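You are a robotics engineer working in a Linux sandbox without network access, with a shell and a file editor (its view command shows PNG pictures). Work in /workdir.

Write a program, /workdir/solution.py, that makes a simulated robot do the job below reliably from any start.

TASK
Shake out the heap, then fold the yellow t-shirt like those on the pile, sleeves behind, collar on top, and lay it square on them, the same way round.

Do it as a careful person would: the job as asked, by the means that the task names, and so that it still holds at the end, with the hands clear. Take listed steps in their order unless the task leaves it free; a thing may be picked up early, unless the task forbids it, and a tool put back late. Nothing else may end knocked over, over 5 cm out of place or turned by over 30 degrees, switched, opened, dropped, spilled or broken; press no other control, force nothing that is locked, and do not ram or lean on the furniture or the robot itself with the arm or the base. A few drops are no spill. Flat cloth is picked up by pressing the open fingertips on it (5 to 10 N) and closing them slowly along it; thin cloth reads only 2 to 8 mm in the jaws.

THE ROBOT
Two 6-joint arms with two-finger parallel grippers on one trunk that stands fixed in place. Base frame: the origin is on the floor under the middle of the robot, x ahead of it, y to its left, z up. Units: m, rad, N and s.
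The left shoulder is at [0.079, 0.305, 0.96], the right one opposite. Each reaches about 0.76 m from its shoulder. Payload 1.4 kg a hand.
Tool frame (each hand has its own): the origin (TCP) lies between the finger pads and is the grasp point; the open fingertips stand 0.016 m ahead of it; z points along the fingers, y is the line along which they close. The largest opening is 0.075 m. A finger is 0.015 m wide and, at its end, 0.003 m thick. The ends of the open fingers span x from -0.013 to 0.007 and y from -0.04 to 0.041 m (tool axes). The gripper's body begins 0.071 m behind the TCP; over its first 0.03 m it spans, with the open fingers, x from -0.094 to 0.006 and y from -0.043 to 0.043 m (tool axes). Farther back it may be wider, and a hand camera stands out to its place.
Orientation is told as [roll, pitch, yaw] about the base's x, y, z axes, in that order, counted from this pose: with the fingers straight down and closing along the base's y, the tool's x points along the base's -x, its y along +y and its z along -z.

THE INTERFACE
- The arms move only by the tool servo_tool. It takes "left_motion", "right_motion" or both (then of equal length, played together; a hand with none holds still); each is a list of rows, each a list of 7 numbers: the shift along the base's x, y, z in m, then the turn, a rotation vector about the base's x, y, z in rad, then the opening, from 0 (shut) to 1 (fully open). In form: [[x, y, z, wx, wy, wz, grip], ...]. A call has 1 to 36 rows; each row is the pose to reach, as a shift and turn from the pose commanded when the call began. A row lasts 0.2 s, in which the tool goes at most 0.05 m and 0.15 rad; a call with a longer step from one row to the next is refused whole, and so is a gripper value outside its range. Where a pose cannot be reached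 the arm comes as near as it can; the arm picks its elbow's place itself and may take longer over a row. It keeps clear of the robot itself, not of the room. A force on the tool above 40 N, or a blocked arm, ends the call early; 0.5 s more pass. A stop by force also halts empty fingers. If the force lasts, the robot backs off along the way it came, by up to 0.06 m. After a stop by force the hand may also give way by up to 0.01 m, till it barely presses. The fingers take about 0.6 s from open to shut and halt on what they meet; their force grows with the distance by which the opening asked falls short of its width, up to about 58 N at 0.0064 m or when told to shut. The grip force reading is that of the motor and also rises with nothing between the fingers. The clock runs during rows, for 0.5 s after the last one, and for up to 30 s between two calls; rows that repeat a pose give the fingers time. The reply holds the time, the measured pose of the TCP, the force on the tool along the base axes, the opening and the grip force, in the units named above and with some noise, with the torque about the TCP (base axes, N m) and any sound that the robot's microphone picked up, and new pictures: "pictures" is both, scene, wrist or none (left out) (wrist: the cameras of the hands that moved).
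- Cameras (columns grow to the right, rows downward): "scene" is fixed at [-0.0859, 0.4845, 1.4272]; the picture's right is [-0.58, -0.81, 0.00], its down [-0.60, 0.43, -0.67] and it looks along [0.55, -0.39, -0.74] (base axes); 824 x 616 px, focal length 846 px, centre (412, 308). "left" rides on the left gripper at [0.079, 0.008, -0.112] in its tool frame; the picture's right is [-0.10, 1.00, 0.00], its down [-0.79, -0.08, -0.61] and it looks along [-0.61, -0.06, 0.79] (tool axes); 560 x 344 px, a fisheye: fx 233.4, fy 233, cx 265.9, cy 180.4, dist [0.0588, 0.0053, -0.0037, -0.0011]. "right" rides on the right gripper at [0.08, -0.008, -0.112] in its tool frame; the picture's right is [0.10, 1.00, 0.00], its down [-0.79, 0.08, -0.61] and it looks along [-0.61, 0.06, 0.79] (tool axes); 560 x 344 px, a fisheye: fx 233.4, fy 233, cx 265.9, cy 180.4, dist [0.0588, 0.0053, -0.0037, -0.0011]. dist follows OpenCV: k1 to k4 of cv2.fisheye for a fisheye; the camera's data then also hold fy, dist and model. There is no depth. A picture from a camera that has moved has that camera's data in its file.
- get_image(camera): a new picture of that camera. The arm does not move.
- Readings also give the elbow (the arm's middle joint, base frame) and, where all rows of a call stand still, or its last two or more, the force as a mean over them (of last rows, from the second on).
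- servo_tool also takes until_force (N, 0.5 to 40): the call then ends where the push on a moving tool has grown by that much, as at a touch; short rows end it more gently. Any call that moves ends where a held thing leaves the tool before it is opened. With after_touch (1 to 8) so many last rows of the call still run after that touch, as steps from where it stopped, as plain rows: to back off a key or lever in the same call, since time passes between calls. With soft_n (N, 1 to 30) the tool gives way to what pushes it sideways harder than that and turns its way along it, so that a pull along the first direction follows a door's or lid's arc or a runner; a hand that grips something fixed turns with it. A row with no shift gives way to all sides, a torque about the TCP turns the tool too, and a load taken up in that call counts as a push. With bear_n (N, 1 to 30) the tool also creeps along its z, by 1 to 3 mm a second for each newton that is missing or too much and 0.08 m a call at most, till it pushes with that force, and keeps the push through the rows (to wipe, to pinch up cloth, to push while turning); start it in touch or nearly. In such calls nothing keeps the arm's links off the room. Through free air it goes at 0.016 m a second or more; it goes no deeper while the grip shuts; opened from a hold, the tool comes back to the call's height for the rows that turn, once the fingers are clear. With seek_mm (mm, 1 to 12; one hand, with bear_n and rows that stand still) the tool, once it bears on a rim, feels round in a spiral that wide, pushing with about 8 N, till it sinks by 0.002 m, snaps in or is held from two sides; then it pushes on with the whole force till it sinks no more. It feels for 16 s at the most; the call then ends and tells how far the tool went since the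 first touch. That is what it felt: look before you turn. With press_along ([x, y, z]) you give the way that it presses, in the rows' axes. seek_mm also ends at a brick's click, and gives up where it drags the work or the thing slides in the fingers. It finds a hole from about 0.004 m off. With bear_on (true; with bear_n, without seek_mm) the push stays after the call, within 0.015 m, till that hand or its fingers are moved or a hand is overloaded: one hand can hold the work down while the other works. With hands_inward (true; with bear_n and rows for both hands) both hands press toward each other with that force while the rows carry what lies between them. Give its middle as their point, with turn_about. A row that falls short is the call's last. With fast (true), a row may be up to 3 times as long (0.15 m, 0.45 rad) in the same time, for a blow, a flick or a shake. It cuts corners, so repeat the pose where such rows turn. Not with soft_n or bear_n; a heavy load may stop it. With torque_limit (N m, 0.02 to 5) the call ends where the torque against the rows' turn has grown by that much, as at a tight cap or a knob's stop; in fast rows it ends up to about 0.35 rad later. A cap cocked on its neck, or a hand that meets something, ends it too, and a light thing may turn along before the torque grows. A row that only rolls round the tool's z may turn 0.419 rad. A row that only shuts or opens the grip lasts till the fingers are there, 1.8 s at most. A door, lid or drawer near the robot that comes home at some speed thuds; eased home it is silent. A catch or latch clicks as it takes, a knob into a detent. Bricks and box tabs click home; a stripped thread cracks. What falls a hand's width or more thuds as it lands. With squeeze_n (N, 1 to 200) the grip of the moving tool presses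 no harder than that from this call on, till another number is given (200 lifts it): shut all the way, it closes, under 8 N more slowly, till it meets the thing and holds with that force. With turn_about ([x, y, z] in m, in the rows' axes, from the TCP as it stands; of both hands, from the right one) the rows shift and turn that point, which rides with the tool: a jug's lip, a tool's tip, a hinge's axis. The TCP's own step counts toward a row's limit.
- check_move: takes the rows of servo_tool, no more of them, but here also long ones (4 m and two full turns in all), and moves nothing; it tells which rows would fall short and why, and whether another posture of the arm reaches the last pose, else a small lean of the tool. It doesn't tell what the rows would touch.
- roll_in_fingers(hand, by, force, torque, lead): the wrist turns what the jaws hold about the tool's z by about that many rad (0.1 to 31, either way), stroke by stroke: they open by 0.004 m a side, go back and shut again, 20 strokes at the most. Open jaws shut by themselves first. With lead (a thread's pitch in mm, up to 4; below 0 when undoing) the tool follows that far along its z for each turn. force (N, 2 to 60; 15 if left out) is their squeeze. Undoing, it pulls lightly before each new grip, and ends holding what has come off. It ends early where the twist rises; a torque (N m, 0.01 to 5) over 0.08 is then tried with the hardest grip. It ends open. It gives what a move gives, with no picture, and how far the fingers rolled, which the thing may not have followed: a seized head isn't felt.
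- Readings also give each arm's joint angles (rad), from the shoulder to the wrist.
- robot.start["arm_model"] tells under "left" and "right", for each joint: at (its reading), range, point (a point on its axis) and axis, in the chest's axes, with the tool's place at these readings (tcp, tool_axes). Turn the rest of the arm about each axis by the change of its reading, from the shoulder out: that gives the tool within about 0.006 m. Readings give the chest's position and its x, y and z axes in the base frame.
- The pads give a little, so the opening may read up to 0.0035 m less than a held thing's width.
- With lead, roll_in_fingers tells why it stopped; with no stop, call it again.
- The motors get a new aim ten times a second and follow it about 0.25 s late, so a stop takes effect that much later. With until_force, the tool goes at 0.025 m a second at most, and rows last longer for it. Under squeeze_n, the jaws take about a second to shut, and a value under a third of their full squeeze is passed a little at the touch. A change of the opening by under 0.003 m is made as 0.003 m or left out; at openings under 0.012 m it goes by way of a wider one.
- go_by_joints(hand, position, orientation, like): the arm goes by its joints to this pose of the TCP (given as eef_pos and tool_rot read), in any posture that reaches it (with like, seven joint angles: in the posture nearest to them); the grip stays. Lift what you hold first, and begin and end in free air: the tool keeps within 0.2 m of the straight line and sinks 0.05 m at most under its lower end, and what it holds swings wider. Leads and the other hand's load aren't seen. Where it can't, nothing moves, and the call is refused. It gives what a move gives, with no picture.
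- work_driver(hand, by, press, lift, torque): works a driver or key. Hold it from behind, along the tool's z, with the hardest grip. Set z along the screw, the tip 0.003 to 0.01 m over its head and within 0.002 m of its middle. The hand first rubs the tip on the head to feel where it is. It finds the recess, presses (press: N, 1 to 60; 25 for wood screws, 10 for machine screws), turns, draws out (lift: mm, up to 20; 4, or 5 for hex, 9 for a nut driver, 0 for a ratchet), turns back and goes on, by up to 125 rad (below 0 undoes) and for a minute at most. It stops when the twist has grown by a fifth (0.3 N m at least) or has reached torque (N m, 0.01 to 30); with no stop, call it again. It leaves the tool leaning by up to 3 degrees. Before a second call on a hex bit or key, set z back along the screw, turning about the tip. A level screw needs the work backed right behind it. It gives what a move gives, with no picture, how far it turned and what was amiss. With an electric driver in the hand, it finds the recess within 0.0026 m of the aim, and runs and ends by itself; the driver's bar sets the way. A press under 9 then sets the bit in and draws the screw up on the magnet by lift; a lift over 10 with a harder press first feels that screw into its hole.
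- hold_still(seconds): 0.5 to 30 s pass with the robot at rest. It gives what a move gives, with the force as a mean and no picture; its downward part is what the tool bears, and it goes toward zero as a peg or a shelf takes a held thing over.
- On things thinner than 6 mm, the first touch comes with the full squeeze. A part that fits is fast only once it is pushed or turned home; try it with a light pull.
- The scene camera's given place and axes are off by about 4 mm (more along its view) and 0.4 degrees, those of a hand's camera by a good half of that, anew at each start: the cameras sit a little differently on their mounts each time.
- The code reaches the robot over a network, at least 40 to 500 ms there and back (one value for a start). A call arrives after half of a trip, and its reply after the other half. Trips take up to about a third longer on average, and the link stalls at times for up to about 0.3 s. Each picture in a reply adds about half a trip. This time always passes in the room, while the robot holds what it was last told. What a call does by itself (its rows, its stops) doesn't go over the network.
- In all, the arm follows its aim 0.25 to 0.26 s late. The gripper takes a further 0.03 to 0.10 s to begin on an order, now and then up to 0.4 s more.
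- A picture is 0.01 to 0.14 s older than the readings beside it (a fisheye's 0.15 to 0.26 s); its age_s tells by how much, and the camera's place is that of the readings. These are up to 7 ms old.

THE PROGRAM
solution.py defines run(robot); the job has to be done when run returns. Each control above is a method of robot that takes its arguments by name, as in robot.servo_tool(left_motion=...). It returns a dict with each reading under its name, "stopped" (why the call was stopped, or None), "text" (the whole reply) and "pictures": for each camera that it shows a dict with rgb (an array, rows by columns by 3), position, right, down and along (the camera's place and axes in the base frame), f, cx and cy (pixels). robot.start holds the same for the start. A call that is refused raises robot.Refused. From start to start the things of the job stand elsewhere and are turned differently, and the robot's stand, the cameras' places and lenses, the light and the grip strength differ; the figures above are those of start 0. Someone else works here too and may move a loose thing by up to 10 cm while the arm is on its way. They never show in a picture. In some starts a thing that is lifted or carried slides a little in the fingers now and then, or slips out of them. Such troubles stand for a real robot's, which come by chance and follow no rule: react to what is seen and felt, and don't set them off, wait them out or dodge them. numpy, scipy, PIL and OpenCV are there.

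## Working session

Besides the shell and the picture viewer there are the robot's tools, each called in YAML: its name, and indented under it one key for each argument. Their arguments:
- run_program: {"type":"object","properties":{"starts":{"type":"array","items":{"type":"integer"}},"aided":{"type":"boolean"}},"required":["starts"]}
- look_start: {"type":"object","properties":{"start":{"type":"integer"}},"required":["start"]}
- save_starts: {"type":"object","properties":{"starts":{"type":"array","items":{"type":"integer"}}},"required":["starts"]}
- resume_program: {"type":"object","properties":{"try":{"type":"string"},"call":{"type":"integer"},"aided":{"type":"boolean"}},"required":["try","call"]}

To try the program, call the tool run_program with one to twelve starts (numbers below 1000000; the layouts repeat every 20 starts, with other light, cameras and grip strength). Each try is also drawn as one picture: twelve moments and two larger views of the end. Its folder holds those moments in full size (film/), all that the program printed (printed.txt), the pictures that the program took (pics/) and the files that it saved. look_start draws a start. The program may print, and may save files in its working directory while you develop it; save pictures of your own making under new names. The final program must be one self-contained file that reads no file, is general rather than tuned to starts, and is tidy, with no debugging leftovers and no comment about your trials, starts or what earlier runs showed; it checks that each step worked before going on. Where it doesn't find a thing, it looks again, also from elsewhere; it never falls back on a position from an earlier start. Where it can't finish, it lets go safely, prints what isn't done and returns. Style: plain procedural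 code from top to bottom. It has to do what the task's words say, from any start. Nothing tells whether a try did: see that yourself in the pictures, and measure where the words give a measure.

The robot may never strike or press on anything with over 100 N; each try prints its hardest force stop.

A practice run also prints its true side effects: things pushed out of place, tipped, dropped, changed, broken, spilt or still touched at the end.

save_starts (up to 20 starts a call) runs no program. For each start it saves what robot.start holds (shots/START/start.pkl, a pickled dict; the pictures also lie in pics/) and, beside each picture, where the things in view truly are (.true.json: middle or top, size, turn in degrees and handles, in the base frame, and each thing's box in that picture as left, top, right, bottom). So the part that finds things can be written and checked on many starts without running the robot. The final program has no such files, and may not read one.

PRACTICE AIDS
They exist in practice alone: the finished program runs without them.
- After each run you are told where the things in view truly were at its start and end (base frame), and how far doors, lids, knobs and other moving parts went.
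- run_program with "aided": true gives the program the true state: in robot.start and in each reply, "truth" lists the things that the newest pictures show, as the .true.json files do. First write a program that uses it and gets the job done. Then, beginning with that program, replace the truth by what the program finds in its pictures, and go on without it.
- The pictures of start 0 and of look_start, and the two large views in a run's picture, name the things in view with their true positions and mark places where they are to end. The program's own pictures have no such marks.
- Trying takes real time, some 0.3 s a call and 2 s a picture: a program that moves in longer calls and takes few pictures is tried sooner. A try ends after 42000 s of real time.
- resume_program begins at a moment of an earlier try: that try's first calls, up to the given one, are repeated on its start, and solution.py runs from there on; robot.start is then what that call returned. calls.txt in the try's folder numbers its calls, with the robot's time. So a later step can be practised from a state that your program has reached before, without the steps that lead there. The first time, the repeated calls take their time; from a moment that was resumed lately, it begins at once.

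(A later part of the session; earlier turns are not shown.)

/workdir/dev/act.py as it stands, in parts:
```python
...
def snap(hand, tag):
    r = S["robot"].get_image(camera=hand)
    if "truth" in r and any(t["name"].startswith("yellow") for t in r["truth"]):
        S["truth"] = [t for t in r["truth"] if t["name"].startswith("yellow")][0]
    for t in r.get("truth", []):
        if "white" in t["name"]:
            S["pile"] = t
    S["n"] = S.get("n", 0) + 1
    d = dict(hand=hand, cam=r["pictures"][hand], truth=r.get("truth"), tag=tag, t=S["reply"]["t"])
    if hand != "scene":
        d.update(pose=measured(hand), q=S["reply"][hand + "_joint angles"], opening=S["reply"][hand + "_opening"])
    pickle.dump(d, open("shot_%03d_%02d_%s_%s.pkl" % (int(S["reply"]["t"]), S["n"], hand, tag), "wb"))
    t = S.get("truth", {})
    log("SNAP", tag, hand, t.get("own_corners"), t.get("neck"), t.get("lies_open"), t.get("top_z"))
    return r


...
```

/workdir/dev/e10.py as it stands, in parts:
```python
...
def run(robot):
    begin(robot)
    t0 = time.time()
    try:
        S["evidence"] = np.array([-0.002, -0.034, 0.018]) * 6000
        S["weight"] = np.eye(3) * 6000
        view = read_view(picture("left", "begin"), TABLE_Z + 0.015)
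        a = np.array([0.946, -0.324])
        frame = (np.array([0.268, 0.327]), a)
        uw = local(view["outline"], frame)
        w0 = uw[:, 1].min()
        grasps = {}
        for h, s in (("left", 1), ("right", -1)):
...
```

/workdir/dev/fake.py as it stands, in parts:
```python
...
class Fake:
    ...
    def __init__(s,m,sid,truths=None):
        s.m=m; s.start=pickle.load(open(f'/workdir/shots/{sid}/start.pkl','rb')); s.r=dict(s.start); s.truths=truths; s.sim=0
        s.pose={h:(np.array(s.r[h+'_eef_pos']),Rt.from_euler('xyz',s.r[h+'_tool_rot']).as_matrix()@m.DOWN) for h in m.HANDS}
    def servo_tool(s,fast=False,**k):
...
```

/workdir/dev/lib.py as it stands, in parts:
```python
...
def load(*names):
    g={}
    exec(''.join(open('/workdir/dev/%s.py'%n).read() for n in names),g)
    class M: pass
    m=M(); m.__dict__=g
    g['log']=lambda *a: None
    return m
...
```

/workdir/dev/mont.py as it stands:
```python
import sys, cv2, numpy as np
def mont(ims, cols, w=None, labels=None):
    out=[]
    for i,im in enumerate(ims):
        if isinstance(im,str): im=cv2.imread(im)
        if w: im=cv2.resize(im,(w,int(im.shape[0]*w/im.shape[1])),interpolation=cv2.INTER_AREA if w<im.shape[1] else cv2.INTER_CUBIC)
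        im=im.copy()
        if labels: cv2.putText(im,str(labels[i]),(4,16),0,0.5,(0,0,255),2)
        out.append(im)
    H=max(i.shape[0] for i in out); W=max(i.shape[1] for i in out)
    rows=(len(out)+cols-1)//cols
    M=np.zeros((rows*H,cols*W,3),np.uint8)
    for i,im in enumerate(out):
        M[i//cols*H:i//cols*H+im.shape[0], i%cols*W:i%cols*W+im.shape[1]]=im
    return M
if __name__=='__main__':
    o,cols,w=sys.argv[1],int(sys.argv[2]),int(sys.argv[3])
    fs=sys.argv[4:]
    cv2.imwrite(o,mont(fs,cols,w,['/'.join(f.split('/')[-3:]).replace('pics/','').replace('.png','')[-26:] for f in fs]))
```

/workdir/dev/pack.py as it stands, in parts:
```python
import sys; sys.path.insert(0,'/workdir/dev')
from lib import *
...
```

```bash
mkdir -p /workdir/dev/old && cd /workdir/dev && mv cal*.pkl edges*.py e[0-9]*.py aid.py act.py viewsearch.py old/ 
cat > m1.py <<'E'
"""Shakes out the yellow t-shirt, folds it and lays it on the pile.

The shirt is lifted, shaken and laid out until it lies flat on its front. Both sides are folded
onto its back and the hem onto the shoulders. It is then turned over and drawn onto the pile.
"""
import itertools
import math
import pickle  #DEV
import time  #DEV

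import cv2
import numpy as np
from scipy.optimize import least_squares
from scipy.spatial.transform import Rotation
np.set_printoptions(precision=3, suppress=True, linewidth=200)  #DEV

# The robot
HANDS = ("left", "right")
BASE = {"left": np.array([0.06, 0.3, 0.96]), "right": np.array([0.06, -0.3, 0.96])}
LOW = np.array([-2.5, -1.5, 0.06, -1.51, -1.5, -2.03])
HIGH = np.array([2.5, 2.03, 3.03, 1.51, 1.5, 2.03])
UP = np.array([0.0, 0.0, 1.0])
DOWN = np.diag([-1.0, 1.0, -1.0])
TOOL = np.array([0.044, 0.0, 0.1663])
WIDEST = 0.075
BEAM = (np.array([-0.14, -0.44, 0.79]), np.array([0.14, 0.44, 0.85]))
TIPS = np.array([[0.007, 0, 0.016], [-0.013, 0, 0.016]])
HULL = np.array([[x, y, -0.071] for x in (-0.094, 0.006) for y in (-0.055, 0, 0.055)]
                + [[x, y, -0.035] for x in (-0.045, 0.007) for y in (-0.05, 0, 0.05)]
                + [[x, y, z] for x in (0.062, 0.1) for y in (-0.022, 0.022) for z in (-0.095, -0.13)])
FINGER = np.array([[0.008, -0.001, 0.018], [0.008, 0.005, 0.018], [-0.014, -0.001, 0.018], [-0.014, 0.005, 0.018],
                   [0.008, -0.001, -0.065], [0.008, 0.03, -0.045], [0.008, 0.03, -0.065], [-0.07, -0.001, -0.05],
                   [-0.07, 0.03, -0.05]])
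PALM = np.array([[x, y, z] for x in (0.008, -0.02, -0.09) for y in (-0.046, 0.046) for z in (-0.06, -0.085)])
LOOKOUT = np.array([-0.12, -0.04, 1.02, 1.38, -0.07, -1.88])
LEANS = sorted(itertools.product(np.arange(-2, 2, 0.08), repeat=2), key=np.linalg.norm)[:1400]

# The table and the shirts
TABLE_Z = 0.74
PILE_Z = 0.782
SHIRT_WIDTH, SHIRT_LENGTH = 0.31, 0.425
FOLDED_WIDTH, FOLDED_LENGTH = 0.189, 0.229
PRINT_OFFSET = 0.035

# The map of the table as seen from above
CELL = 0.002
CORNER = np.array([-0.25, -0.25])
GRID = np.stack(np.meshgrid(np.arange(-0.25, 0.95, CELL), np.arange(-0.25, 1.1, CELL)), -1)

S = {}


class Trouble(Exception):
    """A step did not work."""


def log(*a):  #DEV
    with open("log.txt", "a") as f:  #DEV
        print(*a, file=f)  #DEV
#DEV
#DEV
# ---------------------------------------------------------------- geometry

def rot(v):
    return cv2.Rodrigues(np.asarray(v, float))[0]


def rotvec(R):
    return Rotation.from_matrix(R).as_rotvec()


def norm(v):
    return np.linalg.norm(v, axis=-1)


def unit(v):
    return np.asarray(v, float) / (norm(v) + 1e-12)


def wrap(a):
    return (a + np.pi) % (2 * np.pi) - np.pi


def at(xy, z):
    return np.array([xy[0], xy[1], z])


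def heading(a):
    return np.stack([np.cos(a), np.sin(a)], -1)


def bearing(v):
    return math.atan2(v[1], v[0])


def left_of(v):
    return np.stack([-v[..., 1], v[..., 0]], -1)


def local(points, frame):
    """A frame is an origin and a direction; gives how far the points lie to its left and along it."""
    return (points - frame[0]) @ np.array([left_of(frame[1]), frame[1]]).T


def world(points, frame):
    return frame[0] + np.asarray(points) @ np.array([left_of(frame[1]), frame[1]])


def off_pile(points, pile):
    """How far the points lie outside of the pile's edges."""
    return norm(np.maximum(np.abs(local(points, pile)) - [FOLDED_WIDTH / 2, FOLDED_LENGTH / 2], 0))


# ---------------------------------------------------------------- the arms

def forward(hand, q):
    out = at(heading(q[0]), 0)
    a = q[1] + q[2] + q[3]
    upper, fore, last, across = (math.sin(b) * out + math.cos(b) * UP
                                 for b in (q[1], q[1] + q[2] - 0.24, a, a + np.pi / 2))
    wrist = BASE[hand] + 0.02 * out + 0.264 * upper + 0.2522 * fore + 0.074 * last
    R = np.column_stack([across, np.cross(UP, out), last]) @ rot([-q[4], 0, 0]) @ rot([0, 0, q[5]])
    return wrist + R @ TOOL, R


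def inverse(hand, p, R):
    """The joint angles for a pose, whatever their ranges."""
    w = p - R @ TOOL - BASE[hand]
    az = bearing(w)
    out, side = at(heading(az), 0), at(heading(az + np.pi / 2), 0)
    a = math.atan2(R[:, 2] @ out, R[2, 2])
    if a < -0.6:
        a += 2 * np.pi
    across = math.cos(a) * out - math.sin(a) * UP
    r, h = w @ out - 0.02 - 0.074 * math.sin(a), w[2] - 0.074 * math.cos(a)
    c = min(1, max(-1, (r * r + h * h - 0.264 ** 2 - 0.2522 ** 2) / (2 * 0.264 * 0.2522)))
    bend = math.acos(c)
    first = math.atan2(r, h) - math.atan2(0.2522 * math.sin(bend), 0.264 + 0.2522 * c)
    return np.array([az, first, bend + 0.24, a - first - bend - 0.24, math.asin(min(1, max(-1, R[:, 2] @ side))),
                     math.atan2(-(across @ R[:, 1]), across @ R[:, 0])])


def azimuth(hand, p):
    return bearing(p[:2] - BASE[hand][:2])


def posed(yaw, lean):
    """The tool turned by yaw, its fingers leaning toward the level vector lean by its length."""
    return rot([lean[1], -lean[0], 0]) @ rot(yaw * UP) @ DOWN


def split(R):
    """The yaw and the lean of an orientation."""
    lean = unit(R[:2, 2]) * math.acos(np.clip(-R[2, 2], -1, 1))
    return bearing((rot([-lean[1], lean[0], 0]) @ R @ DOWN)[:, 0]), lean


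def allowed(hand, p, R, floor=TABLE_Z, slack=0.0):
    """Whether the arm reaches the pose with the gripper clear of the table and the robot."""
    q = inverse(hand, p, R)
    if q[2] < 0.38 + 3 * slack or np.any(q < LOW + slack) or np.any(q > HIGH - slack):
        return False
    hull = p + HULL @ R.T
    gap = np.maximum(np.maximum(BEAM[0] - hull, hull - BEAM[1]), 0)
    return (hull[:, 2].min() > floor + 0.012 and norm(gap).min() > 0.012
            and norm(hull[:, :2] - BASE[hand][:2]).min() > 0.075)


def pose_at(hand, p, yaw, lean=(0, 0)):
    """A pose at p, or else just above it, with the yaw and the lean nearest to those wished."""
    az = azimuth(hand, p)
    yaw = az + np.clip(wrap(yaw - az), -1.8, 1.8)
    for rise in np.arange(0, 0.1, 0.015):
        for extra in LEANS:
            R = posed(yaw, np.add(lean, extra))
            if allowed(hand, p + rise * UP, R, slack=0.01):
                return p + rise * UP, R
    raise Trouble("a place is out of reach")


def lifted(hand, pose, rise):
    return pose_at(hand, pose[0] + rise * UP, *split(pose[1]))


def stance(hand, spot, way, opening, z, lean=(0, 0), flips=(0, np.pi)):
    """The pose with one fingertip on the spot and the other one behind it, as nearly along way as can be."""
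    best = None
    az = azimuth(hand, spot)
    for off, flip in itertools.product(np.arange(-1.4, 1.41, 0.1), flips):
        axis = heading(bearing(way) + off)
        yaw = az + wrap(bearing(axis) + np.pi / 2 + flip - az)
        wish = heading(yaw) @ lean
        for tilt in sorted(np.arange(-0.8, 0.81, 0.05), key=lambda t: abs(t - wish)):
            cost = abs(off) + 0.6 * abs(tilt - wish) + 0.12 * abs(yaw - az)
            if best and cost >= best[0]:
                break
            R = posed(yaw, tilt * heading(yaw))
            tips = TIPS @ R.T
            lowest = np.average(tips, 0, np.exp(-(tips[:, 2] - tips[:, 2].min()) / 0.004))
            p = at(spot - opening / 2 * axis - lowest[:2], z - tips[:, 2].min())
            if (allowed(hand, p, R, slack=0.02) and allowed(hand, p + 0.04 * UP, R)
                    and allowed(hand, p + 0.02 * R[:, 2], R, floor=0)):
                best = (cost, p, R, axis)
                break
    return best and best[1:]


def measured(hand):
    reply = S["reply"]
    return np.array(reply[hand + "_eef_pos"]), Rotation.from_euler("xyz", reply[hand + "_tool_rot"]).as_matrix() @ DOWN


def fingertips(hand):
    p, R = measured(hand)
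    return p + 0.016 * R[:, 2]


def holds(hand):
    return S["grip"][hand] == 0 and 0.0012 < S["reply"][hand + "_opening"] < 0.035


def play(paths, **options):
    """paths: hand -> rows of place, orientation and grip."""
    count = max(map(len, paths.values()))
    paths = {h: [(*measured(h), None)] + rows + rows[-1:] * (count - len(rows)) for h, rows in paths.items()}
    for i in range(0, count, 36):
        motions = {}
        for h, rows in paths.items():
            p0, R0, _ = rows[i]
            motions[h + "_motion"] = [[*map(float, p - p0), *map(float, rotvec(R @ R0.T)), float(g)]
                                      for p, R, g in rows[i + 1:i + 37]]
            S["grip"][h] = motions[h + "_motion"][-1][-1]
        t0 = time.time()  #DEV
        try:
            S["reply"] = S["robot"].servo_tool(**motions, **options)
        except S["robot"].Refused as refusal:
            raise Trouble(f"a move was refused: {refusal}")
        for h, rows in paths.items():  #DEV
            r, m, (p, R, g) = S["reply"], measured(h), rows[i + 1:i + 37][-1]  #DEV
            log("  t=%.1f (%.0fs)" % (r["t"], time.time() - t0), h, "to", p, "err", m[0] - p, rotvec(m[1] @ R.T), "F", r[h + "_force"], "open", r[h + "_opening"], r["stopped"] or "", [v for k, v in r.items() if k.startswith(h + " hand")] or "", r.get("sound", ""))  #DEV
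        if S["reply"]["stopped"]:
            raise Trouble(f"a move was stopped: {S['reply']['stopped']}")


def line(a, b, grip, step=0.04, least=1):
    turn = rotvec(b[1] @ a[1].T)
    n = max(least, math.ceil(norm(b[0] - a[0]) / step), math.ceil(norm(turn) / 0.13))
    return [(a[0] + (b[0] - a[0]) * k / n, rot(turn * k / n) @ a[1], grip) for k in range(1, n + 1)]


def into_rows(paths, grip, step):
    """Cuts finely drawn paths of equal length into the rows of a move."""
    costs = [[max(norm(b[0] - a[0]) / step, norm(rotvec(b[1] @ a[1].T)) / 0.14, 1e-6) for a, b in zip(path, path[1:])]
             for path in paths.values()]
    clock = np.concatenate([[0], np.cumsum(np.max(costs, 0))])
    marks = np.interp(np.linspace(0, clock[-1], math.ceil(clock[-1]) + 1)[1:], clock, np.arange(len(clock)))
    rows = {h: [] for h in paths}
    for (h, path), mark in itertools.product(paths.items(), marks):
        i = min(int(mark), len(path) - 2)
        (p, R), (p1, R1) = path[i:i + 2]
        rows[h].append((p + (p1 - p) * (mark - i), rot(rotvec(R1 @ R.T) * (mark - i)) @ R, grip))
    return rows


def swing(hand, goal, grip):
    """Rows that take an empty hand to the goal by its joints."""
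    start = measured(hand)
    joints = np.linspace(inverse(hand, *start), inverse(hand, *goal), 25)[1:-1]
    return into_rows({hand: [start] + [forward(hand, q) for q in joints] + [goal]}, grip, 0.047)[hand]


def carry_path(hand, points, R_end, counts):
    """Poses through the points that lean outward as far as the arm needs."""
    p0, R0 = measured(hand)
    (yaw0, lean0), (yaw1, lean1) = split(R0), split(R_end)
    yaw0 = azimuth(hand, p0) + wrap(yaw0 - azimuth(hand, p0))
    yaw1 = azimuth(hand, points[-1]) + wrap(yaw1 - azimuth(hand, points[-1]))
    legs = [np.linspace(a, b, n + 1)[1:] for a, b, n in zip([p0] + points, points, counts)]
    places = np.vstack([p0] + legs)
    outward = np.array([azimuth(hand, p) for p in places])
    yaws = np.clip(np.linspace(yaw0, yaw1, len(places)), outward - 1.9, outward + 1.9)
    leans = np.linspace(lean0, lean1, len(places))
    needs = [0]
    for p, yaw, lean, out in zip(places[1:], yaws[1:], leans[1:], heading(outward[1:])):
        fitting = (e + 0.03 * (e > 0) for e in np.arange(0, 2.1, 0.04) if allowed(hand, p, posed(yaw, lean + e * out)))
        needs.append(next(fitting, needs[-1]))
    gone = np.concatenate([[0], np.cumsum(norm(np.diff(places, axis=0)))])
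    path = [(p0, R0)]
    for p, yaw, lean, out, need, s in list(zip(places, yaws, leans, heading(outward), needs, gone))[1:]:
        early = min(np.max(needs - 3 * np.abs(gone - s)), 6 * s, 6 * (gone[-1] - s))
        R = posed(yaw, lean + max(early, need) * out)
        path.append((p, R if allowed(hand, p, R) else posed(yaw, lean + need * out)))
    return path


def move_held(rows, **options):
    play(rows, **options)
    if not all(map(holds, rows)):
        raise Trouble("the shirt slipped out of the fingers")


def carry(plans, step=0.047):
    """plans: hand -> (places on the way, last pose). The hands pass their places together."""
    points = {h: [*via, end[0]] for h, (via, end) in plans.items()}
    legs = np.max([norm(np.diff([measured(h)[0]] + points[h], axis=0)) for h in plans], 0)
    counts = np.maximum(np.ceil(legs / 0.012).astype(int), 2)
    move_held(into_rows({h: carry_path(h, points[h], end[1], counts) for h, (_, end) in plans.items()}, 0, step))


E
cat > m2.py <<'E'
# ---------------------------------------------------------------- seeing

def cells(xy):
    return (np.asarray(xy) - CORNER) / CELL


def disc(radius):
    size = 2 * round(radius / CELL) + 1
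    return cv2.getStructuringElement(cv2.MORPH_ELLIPSE, (size, size))


def grown(mask, radius):
    return cv2.dilate(mask.astype(np.uint8), disc(radius)) > 0


def sample(image, points):
    where = cells(points).astype(np.float32)
    return cv2.remap(image.astype(np.float32), where[..., 0], where[..., 1], cv2.INTER_LINEAR)


def project(cam, points, widest=1.08):
    x, y, z = np.moveaxis((points - cam["position"]) @ cam["axes"], -1, 0)
    r = np.hypot(x, y) + 1e-9
    a = np.arctan2(r, z)
    bent = np.where(a < widest, a * np.polyval([*cam["dist"][::-1], 1], a * a), 50) / r
    return np.stack([cam["cx"] + cam["f"] * bent * x, cam["cy"] + cam["fy"] * bent * y], -1)


def picture(hand, tag=""):
    """A new picture from the hand's camera, with the gripper blacked out."""
    reply = S["robot"].get_image(camera=hand)
    keep(hand, tag, reply)  #DEV
    cam = dict(reply["pictures"][hand])
    p, R = measured(hand)
    cam.update(rgb=np.maximum(cam["rgb"], 1), position=np.array(cam["position"]), tcp=p,
               axes=np.column_stack([cam["right"], cam["down"], cam["along"]]))
    finger = FINGER + [0, S["reply"][hand + "_opening"] / 2, 0]
    for part in (finger, finger * [1, -1, 1], PALM):
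        cv2.fillConvexPoly(cam["rgb"], cv2.convexHull(np.int32(project(cam, p + part @ R.T, 3))), (0, 0, 0))
    return cam


def from_above(cam, z, turn=(0, 0, 0)):
    """The picture as a map, if all lay at the height z and the hand were off by turn (camera axes)."""
    points = (np.dstack([GRID, np.full(GRID.shape[:2], z)]) - cam["tcp"]) @ rot(cam["axes"] @ turn) + cam["tcp"]
    pixels = project(cam, points).astype(np.float32)
    top = cv2.remap(cam["rgb"], pixels[..., 0], pixels[..., 1], cv2.INTER_LINEAR)
    return top * ~grown(top.max(-1) == 0, CELL)[..., None]


def colours(top):
    """Masks of the yellow cloth, the bare wood, the blue print and pale things."""
    rgb = cv2.GaussianBlur(top.astype(np.float32), (0, 0), 0.8) + 4
    red, green = np.log(rgb[..., 0] / rgb[..., 1]), np.log(rgb[..., 1] / rgb[..., 2])
    score = green - 2 * red
    lit = (rgb.max(-1) > 28) & (top.max(-1) > 0)
    warm = lit & (red > 0.14) & (green > 0.18) & (score < 0.15)
    cast, warmth = -0.15, 0.7
    if warm.sum() > 500:
        cast, warmth = np.clip(np.median(score[warm]), -0.35, 0.05), np.median((red + green)[warm])
    sure = lit & (score > cast + 0.45) & (green > 0.6)
    margin = np.clip(0.36 * (np.median(score[sure]) - cast), 0.22, 0.45) if sure.sum() > 100 else 0.35
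    yellow = lit & (score > cast + margin) & (green > 0.42) & (red > -0.1)
    blue = lit & (red < -0.2) & (green < 0.25) & (rgb[..., 1] > 50)
    pale = lit & ~blue & (red + green < warmth - 0.33) & (rgb[..., 1] > 70)
    return dict(yellow=yellow, blue=blue, pale=pale, wood=lit & ~yellow & ~pale & (red > 0.14) & (green > 0.18))


def largest(mask):
    """The outline of the mask's largest patch, and the patch with its holes filled."""
    mask = cv2.morphologyEx(mask.astype(np.uint8), cv2.MORPH_OPEN, disc(0.003))
    found = cv2.findContours(mask, cv2.RETR_EXTERNAL, cv2.CHAIN_APPROX_NONE)[0]
    if not found:
        return np.zeros((0, 2)), mask > 0
    best = max(found, key=cv2.contourArea)
    return best[:, 0] * CELL + CORNER, cv2.drawContours(np.zeros_like(mask), [best], -1, 1, -1) > 0


def read_view(cams, z):
    """A map from pictures of the lookout posture, with the shirt's patch and outline."""
    turn = np.linalg.solve(S["weight"], S["evidence"])
    top = from_above(cams[0], z, turn)
    for cam in cams[1:]:
        top = np.where(top.any(-1, keepdims=True), top, from_above(cam, z, turn))
    view = dict(colours(top), cam=cams[0], z=z, turn=turn, unseen=~top.any(-1))
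    view["top"] = top  #DEV
    patch = largest(view["yellow"])[1]
    view["outline"], view["patch"] = largest(view["yellow"] | (view["blue"] & grown(patch, 0.02)))
    return view


def shift_of(view, cam, xy, reach):
    """How far the cloth round xy lies in a close picture from where the view has it, and how well the two agree."""
    close = colours(from_above(cam, view["z"]))
    steps = np.arange(-0.11, 0.111, CELL)
    wider = np.arange(-0.11 - reach, 0.111 + reach, CELL)
    window, area = (np.stack(np.meshgrid(s, s), -1) for s in (steps, wider))
    votes = sample(close["yellow"] | close["blue"], xy + window) - sample(close["wood"], xy + window)
    votes *= np.exp(-0.5 * (norm(window) / 0.05) ** 2).astype(np.float32)
    fit = cv2.matchTemplate(2 * sample(view["patch"], xy + area) - 1, votes, cv2.TM_CCORR)
    shifts = window[0, 0] - area[:fit.shape[0], :fit.shape[1]]
    best = np.unravel_index(np.argmax(fit - 200 * (norm(shifts) / reach) ** 2), fit.shape)
    return shifts[best], fit[best] / (np.abs(votes).sum() + 1)


def learn(view, xy, shift, doubt):
    """Refines the estimate of how far the hand is really turned in the lookout posture."""
    cam, point = view["cam"], at(xy, view["z"])
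    ray = point - cam["position"]
    moves = np.cross(cam["axes"].T, point - cam["tcp"])
    J = (moves - np.outer(moves[:, 2] / ray[2], ray))[:, :2].T
    S["weight"] = S["weight"] + J.T @ J / doubt ** 2
    S["evidence"] = S["evidence"] + J.T @ (shift + J @ view["turn"]) / doubt ** 2


def share(mask, frame, across, along):
    """The part of a rectangle in the frame that the mask covers."""
    return sample(mask, world(np.stack(np.meshgrid(np.linspace(*across, 40), np.linspace(*along, 40)), -1), frame)).mean()


def find_tips(view):
    """The corners and ends of the cloth, sharpest first: place, the way into the cloth, and bluntness."""
    outline, kernel = view["outline"], disc(0.035).astype(np.float32)
    blunt = sample(cv2.filter2D(view["patch"].astype(np.float32), -1, kernel / kernel.sum()), outline[None])[0]
    cloth = GRID[view["patch"]]
    tips = []
    for i in np.argsort(blunt):
        near = norm(outline - outline[i]) < 0.025
        if (blunt[i] < 0.42 or not tips) and blunt[i] <= blunt[near].min() and all(norm(outline[i] - t[0]) > 0.02 for t in tips):
            tips.append((outline[i], unit(cloth[norm(cloth - outline[i]) < 0.05].mean(0) - outline[i]), blunt[i]))
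    return tips


def find_hem(view, tips):
    """The frame on the middle of the hem that points into the shirt, and the hem's width; or None."""
    best, patch = None, view["patch"]
    for (right, _, blunt_right), (left, _, blunt_left) in itertools.permutations(tips, 2):
        half = norm(left - right) / 2
        if not 0.115 < half < 0.175:
            continue
        frame = ((left + right) / 2, -left_of(unit(left - right)))
        middle = (0.03 - half, half - 0.03)
        body = share(patch, frame, middle, (0.025, 0.13)) - share(patch, frame, (-half, half), (-0.06, -0.02))
        straight = share(patch, frame, middle, (0.003, 0.015)) - share(patch, frame, middle, (-0.015, -0.003))
        beside = max(share(patch, frame, (s * (half + 0.025), s * (half + 0.06)), (-0.03, 0.12)) for s in (1, -1))
        score = body + 0.3 * straight - 0.6 * beside - 3 * abs(2 * half - SHIRT_WIDTH) - max(blunt_left, blunt_right)
        if body > 0.5: log("   hem?", right, left, "score %.2f body %.2f straight %.2f beside %.2f width %.3f" % (score, body, straight, beside, 2 * half))  #DEV
        if body > 0.85 and score > (best[0] if best else 0.5):
            best = (score, frame, 2 * half)
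    return best and best[1:]


def square_up(view, frame, sides):
    """Fits the frame to the hem and to the given sides of the shirt."""
    for window in (0.04, 0.025, 0.015):
        u, w = local(view["outline"], frame).T
        rows, gaps = [[1, 0, 0], [0, 1, 0], [0, 0, 0.5]], [0, 0, 0]
        for i in np.flatnonzero((np.abs(u) < 0.08 + 0.02 * len(sides)) & (np.abs(w) < window)):
            rows.append([0, 1, -u[i]])
            gaps.append(w[i])
        for side in sides:
            for i in np.flatnonzero((np.abs(u - side * SHIRT_WIDTH / 2) < window) & (w > 0.03) & (w < 0.21)):
                rows.append([1, 0, w[i]])
                gaps.append(u[i] - side * SHIRT_WIDTH / 2)
        across, along, turn = np.linalg.lstsq(np.array(rows), np.array(gaps), rcond=None)[0]
        frame = (world([across, along], frame), heading(bearing(frame[1]) + turn))
    return frame


def outermost(view, frame, side, along):
    """The point of the outline that lies farthest out on one side, within a stretch of the frame."""
    u, w = local(view["outline"], frame).T
    inside = (w > along[0]) & (w < along[1])
    if not inside.any():
        raise Trouble("the shirt is not where it lay")
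    far = np.max(side * u[inside])
    return np.array([side * far, np.median(w[inside & (side * u > far - 0.005)])])


def ends_at(view, frame, across):
    """Where the cloth begins and ends along the frame, on a line parallel to it."""
    u, w = local(view["outline"], frame).T
    w = w[np.abs(u - across) < 0.008]
    if not len(w):
        raise Trouble("the shirt is not where it lay")
    return w.min(), w.max()


def print_of(view, cloth):
    """The middle and the area of the blue print that lies on the given cloth."""
    count, labels, stats, middles = cv2.connectedComponentsWithStats(view["blue"].astype(np.uint8))
    for i in 1 + np.argsort(-stats[1:, cv2.CC_STAT_AREA])[:6]:
        blob = labels == i
        if cloth[grown(blob, 0.016) & ~grown(blob, 0.008)].mean() > 0.6:
            return middles[i] * CELL + CORNER, stats[i, cv2.CC_STAT_AREA] * CELL ** 2
    return None, 0.0


def fit_folded(votes, guesses, reach):
    """The frame, near one of the guesses, of the folded shirt's rectangle that takes in the most votes."""
    steps = np.arange(-0.13 - reach, 0.13 + reach, CELL)
    window = np.stack(np.meshgrid(steps, steps), -1)
    size = tuple(2 * round(s / 2 / CELL) + 1 for s in (FOLDED_WIDTH, FOLDED_LENGTH))
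    best = None
    for guess in guesses:
        score = cv2.GaussianBlur(cv2.blur(sample(votes, world(window, guess)), size), (0, 0), 3)
        score -= 0.01 * (norm(window) / reach) ** 2 + (norm(window) > reach)
        i = np.unravel_index(score.argmax(), score.shape)
        if best is None or score[i] > best[0]:
            best = (score[i], (world(window[i], guess), guess[1]))
    return best


def find_folded(view, colour):
    """The frame on the middle of a folded shirt of that colour that points to its collar; or None."""
    spot, area = print_of(view, view[colour])
    if area < 0.001:
        return None
    votes = (view[colour] | view["blue"]) * 1.0 - view["wood"]
    ways = heading(np.radians(np.arange(0, 360, 6)))
    _, frame = fit_folded(votes, [(spot + PRINT_OFFSET * way, way) for way in ways], 0.02)
    ways = heading(bearing(frame[1]) + np.radians(np.arange(-6, 6.1, 0.5)))
    score, frame = fit_folded(votes, [(frame[0], way) for way in ways], 0.03)
    log("FOLDED", colour, frame, "score %.2f print" % score, local(spot, frame), area)  #DEV
    return frame if score > 0.7 else None


E
cat > devlog.py <<'E'
def keep(hand, tag, r):  #DEV
    for t in r.get("truth") or []:  #DEV
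        if t["name"].startswith("yellow"): S["truth"] = t  #DEV
        if "white" in t["name"]: S["true pile"] = t  #DEV
    S["n"] = S.get("n", 0) + 1  #DEV
    r = {**S["reply"], **r}  #DEV
    d = dict(hand=hand, cam=r["pictures"][hand], truth=r.get("truth"), tag=tag, t=r["t"], eps=np.linalg.solve(S["weight"], S["evidence"]), weight=S["weight"], evidence=S["evidence"], pile=S.get("true pile"), frame=S.get("frame"))  #DEV
    if hand != "scene": d.update(pose=measured(hand), q=r[hand + "_joint angles"], opening=r[hand + "_opening"])  #DEV
    pickle.dump(d, open("shot_%03d_%03d_%s_%s.pkl" % (S["n"], int(r["t"]), hand, tag), "wb"))  #DEV
    t = S.get("truth", {})  #DEV
    if tag not in ("hover", "shut"): log("SNAP", S["n"], tag, hand, t.get("own_corners"), t.get("neck"), t.get("lies_open"), t.get("top_z"))  #DEV
#DEV
#DEV
def snap(hand, tag):  #DEV
    keep(hand, tag, S["robot"].get_image(camera=hand))  #DEV
#DEV
#DEV
E
cat > lib2.py <<'E'
import sys,glob,pickle,numpy as np,cv2,types
sys.path.insert(0,'/workdir/dev')
from mont import mont
def load(*names,quiet=False):
    m=types.ModuleType('m'); g=m.__dict__
    exec(compile(''.join(open('/workdir/dev/%s.py'%n).read() for n in names),'joined','exec'),g)
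    g['log']=(lambda *a:None) if quiet else print
    g['keep']=lambda *a:None
    return m
def shot(f): return pickle.load(open(f,'rb'))
def cam_of(m,d):
    """runs the program's own picture() on a saved shot"""
    h=d['hand']; p,R=d['pose']
    class Rb:
        def get_image(s,camera): return dict(pictures={h:d['cam']})
    m.S.update(robot=Rb(),reply={h+'_eef_pos':p,h+'_tool_rot':m.Rotation.from_matrix(R@m.DOWN).as_euler('xyz'),h+'_opening':d['opening']})
    cam=m.picture(h)
    if 'weight' in d: m.S.update(weight=d['weight'],evidence=d['evidence'])
    else: m.S.update(weight=np.eye(3)*400,evidence=400*cam['axes'].T@d.get('turn',np.zeros(3)))
    return cam
def crop(im,x0=0.1,x1=0.85,y0=-0.1,y1=0.7,scale=1.0):
    i=lambda v:int(round((v+0.25)/0.002))
    im=np.ascontiguousarray(im[max(0,i(y0)):i(y1),max(0,i(x0)):i(x1)].swapaxes(0,1)[::-1,::-1])
    return cv2.resize(im,None,fx=scale,fy=scale,interpolation=cv2.INTER_AREA if scale<1 else cv2.INTER_LINEAR) if scale!=1 else im
def px(xy): return tuple(int(round((v+0.25)/0.002)) for v in xy[:2])
def truth_of(d,name='yellow'):
    for t in d.get('truth') or []:
        if name in t['name']: return t
def name(f): return f.split('/')[-2][4:]+' '+f.split('/')[-1][5:-4].replace('_left','').replace('_right','R')
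def box(m,im,frame,hw,w0,w1,col):
    cv2.polylines(im,[np.int32([px(m.world(q,frame)) for q in ((hw,w0),(hw,w1),(-hw,w1),(-hw,w0))])],True,col,1)
E
cat > /tmp/t_pile.py <<'E'
import sys; sys.path.insert(0,'/workdir/dev')
from lib2 import *
m=load('m1','m2'); ims=[]
fs=sorted(glob.glob('/workdir/runs/010_*/shot_*start.pkl'))+sorted(glob.glob('/workdir/runs/007_start[2691]*/shot_*01_left_cal.pkl'))[-5:]+glob.glob('/workdir/runs/014*/shot_342*')+glob.glob('/workdir/runs/015*/shot_338*')
import time
for f in fs:
    d=shot(f); cam=cam_of(m,d); m.S['evidence']*=0; t0=time.time(); v=m.read_view([cam],m.PILE_Z); fr=m.find_folded(v,'pale'); t=truth_of(d,'white')
    im=v['top'][...,::-1].copy(); im[v['pale']]=im[v['pale']]*0.6+np.array([100,0,100]); im[v['blue']]=(255,0,0)
    if fr:
        box(m,im,fr,0.0945,-0.1145,0.1145,(0,0,255)); cv2.line(im,px(fr[0]),px(fr[0]+0.1*fr[1]),(0,0,255))
        if t: print(name(f),fr[0]-t['centre'][:2],np.degrees(m.bearing(fr[1]))-90-t['yaw'],time.time()-t0)
    if t: box(m,im,(np.array(t['centre'][:2]),m.heading(np.radians(t['yaw']+90))),0.0945,-0.1145,0.1145,(0,200,0))
    ims.append(crop(im,-0.25,0.35,0.3,0.9))
cv2.imwrite('/workdir/view/a.png',mont(ims,5,None,[name(f) for f in fs]))
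E
python3 /tmp/t_pile.py
```

```text
FOLDED pale (array([0.061, 0.586]), array([0.682, 0.731])) score 0.80 print [-0.005 -0.029] 0.0036959999999999996
start0 002_01_start [-0.017  0.002] 0.0 0.19889569282531738
FOLDED pale (array([0.041, 0.541]), array([0.643, 0.766])) score 0.76 print [-0.001 -0.029] 0.003552
start10 002_01_start [-0.007 -0.031] 7.105427357601002e-15 0.21109390258789062
FOLDED pale (array([0.1  , 0.634]), array([0.695, 0.719])) score 0.70 print [-0.002 -0.045] 0.002796
FOLDED pale (array([-0.048,  0.615]), array([0.799, 0.602])) score 0.81 print [-0.001 -0.031] 0.002956
start12 002_01_start [-0.022  0.03 ] -2.0 0.27993011474609375
FOLDED pale (array([0.03 , 0.693]), array([0.766, 0.643])) score 0.82 print [ 0.003 -0.039] 0.00332
start13 002_01_start [-0.01   0.052] 3.0 0.22428083419799805
FOLDED pale (array([0.023, 0.648]), array([0.375, 0.927])) score 0.81 print [ 0.001 -0.029] 0.003492
start14 002_01_start [-0.022 -0.01 ] 0.0 0.25151729583740234
FOLDED pale (array([0.049, 0.601]), array([0.649, 0.76 ])) score 0.74 print [-0.001 -0.031] 0.003356
start16 003_01_start [-0.017  0.01 ] -0.4999999999999858 0.2311534881591797
FOLDED pale (array([0.059, 0.565]), array([0.383, 0.924])) score 0.66 print [-0.001 -0.035] 0.003012
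FOLDED pale (array([0.059, 0.565]), array([0.383, 0.924])) score 0.65 print [-0.001 -0.035] 0.003008
FOLDED pale (array([0.01 , 0.565]), array([0.98 , 0.199])) score 0.77 print [-0.002 -0.033] 0.0030039999999999997
start19 004_01_cal [-0.032 -0.   ] -3.5 0.2256476879119873
FOLDED pale (array([0.012, 0.55 ]), array([0.719, 0.695])) score 0.74 print [-0.001 -0.035] 0.0027559999999999998
start2 004_01_cal [ 0.001 -0.022] 1.000000000000007 0.21735811233520508
FOLDED pale (array([0.02 , 0.624]), array([0.415, 0.91 ])) score 0.71 print [-0.    -0.033] 0.0030239999999999998
start6 004_01_cal [-0.006 -0.012] 1.5000000000000142 0.22260832786560059
FOLDED pale (array([0.008, 0.664]), array([0.906, 0.423])) score 0.77 print [ 0.003 -0.035] 0.00282
start9 004_01_cal [-0.027  0.025] -2.0 0.21391773223876953
FOLDED pale (array([0.04, 0.54]), array([0.649, 0.76 ])) score 0.77 print [-0.001 -0.031] 0.003548
start10 342_12_pile [-0.008 -0.032] -0.4999999999999858 0.23482275009155273
FOLDED pale (array([0.075, 0.554]), array([0.669, 0.743])) score 0.49 print [ 0.01  -0.047] 0.0034639999999999996
```

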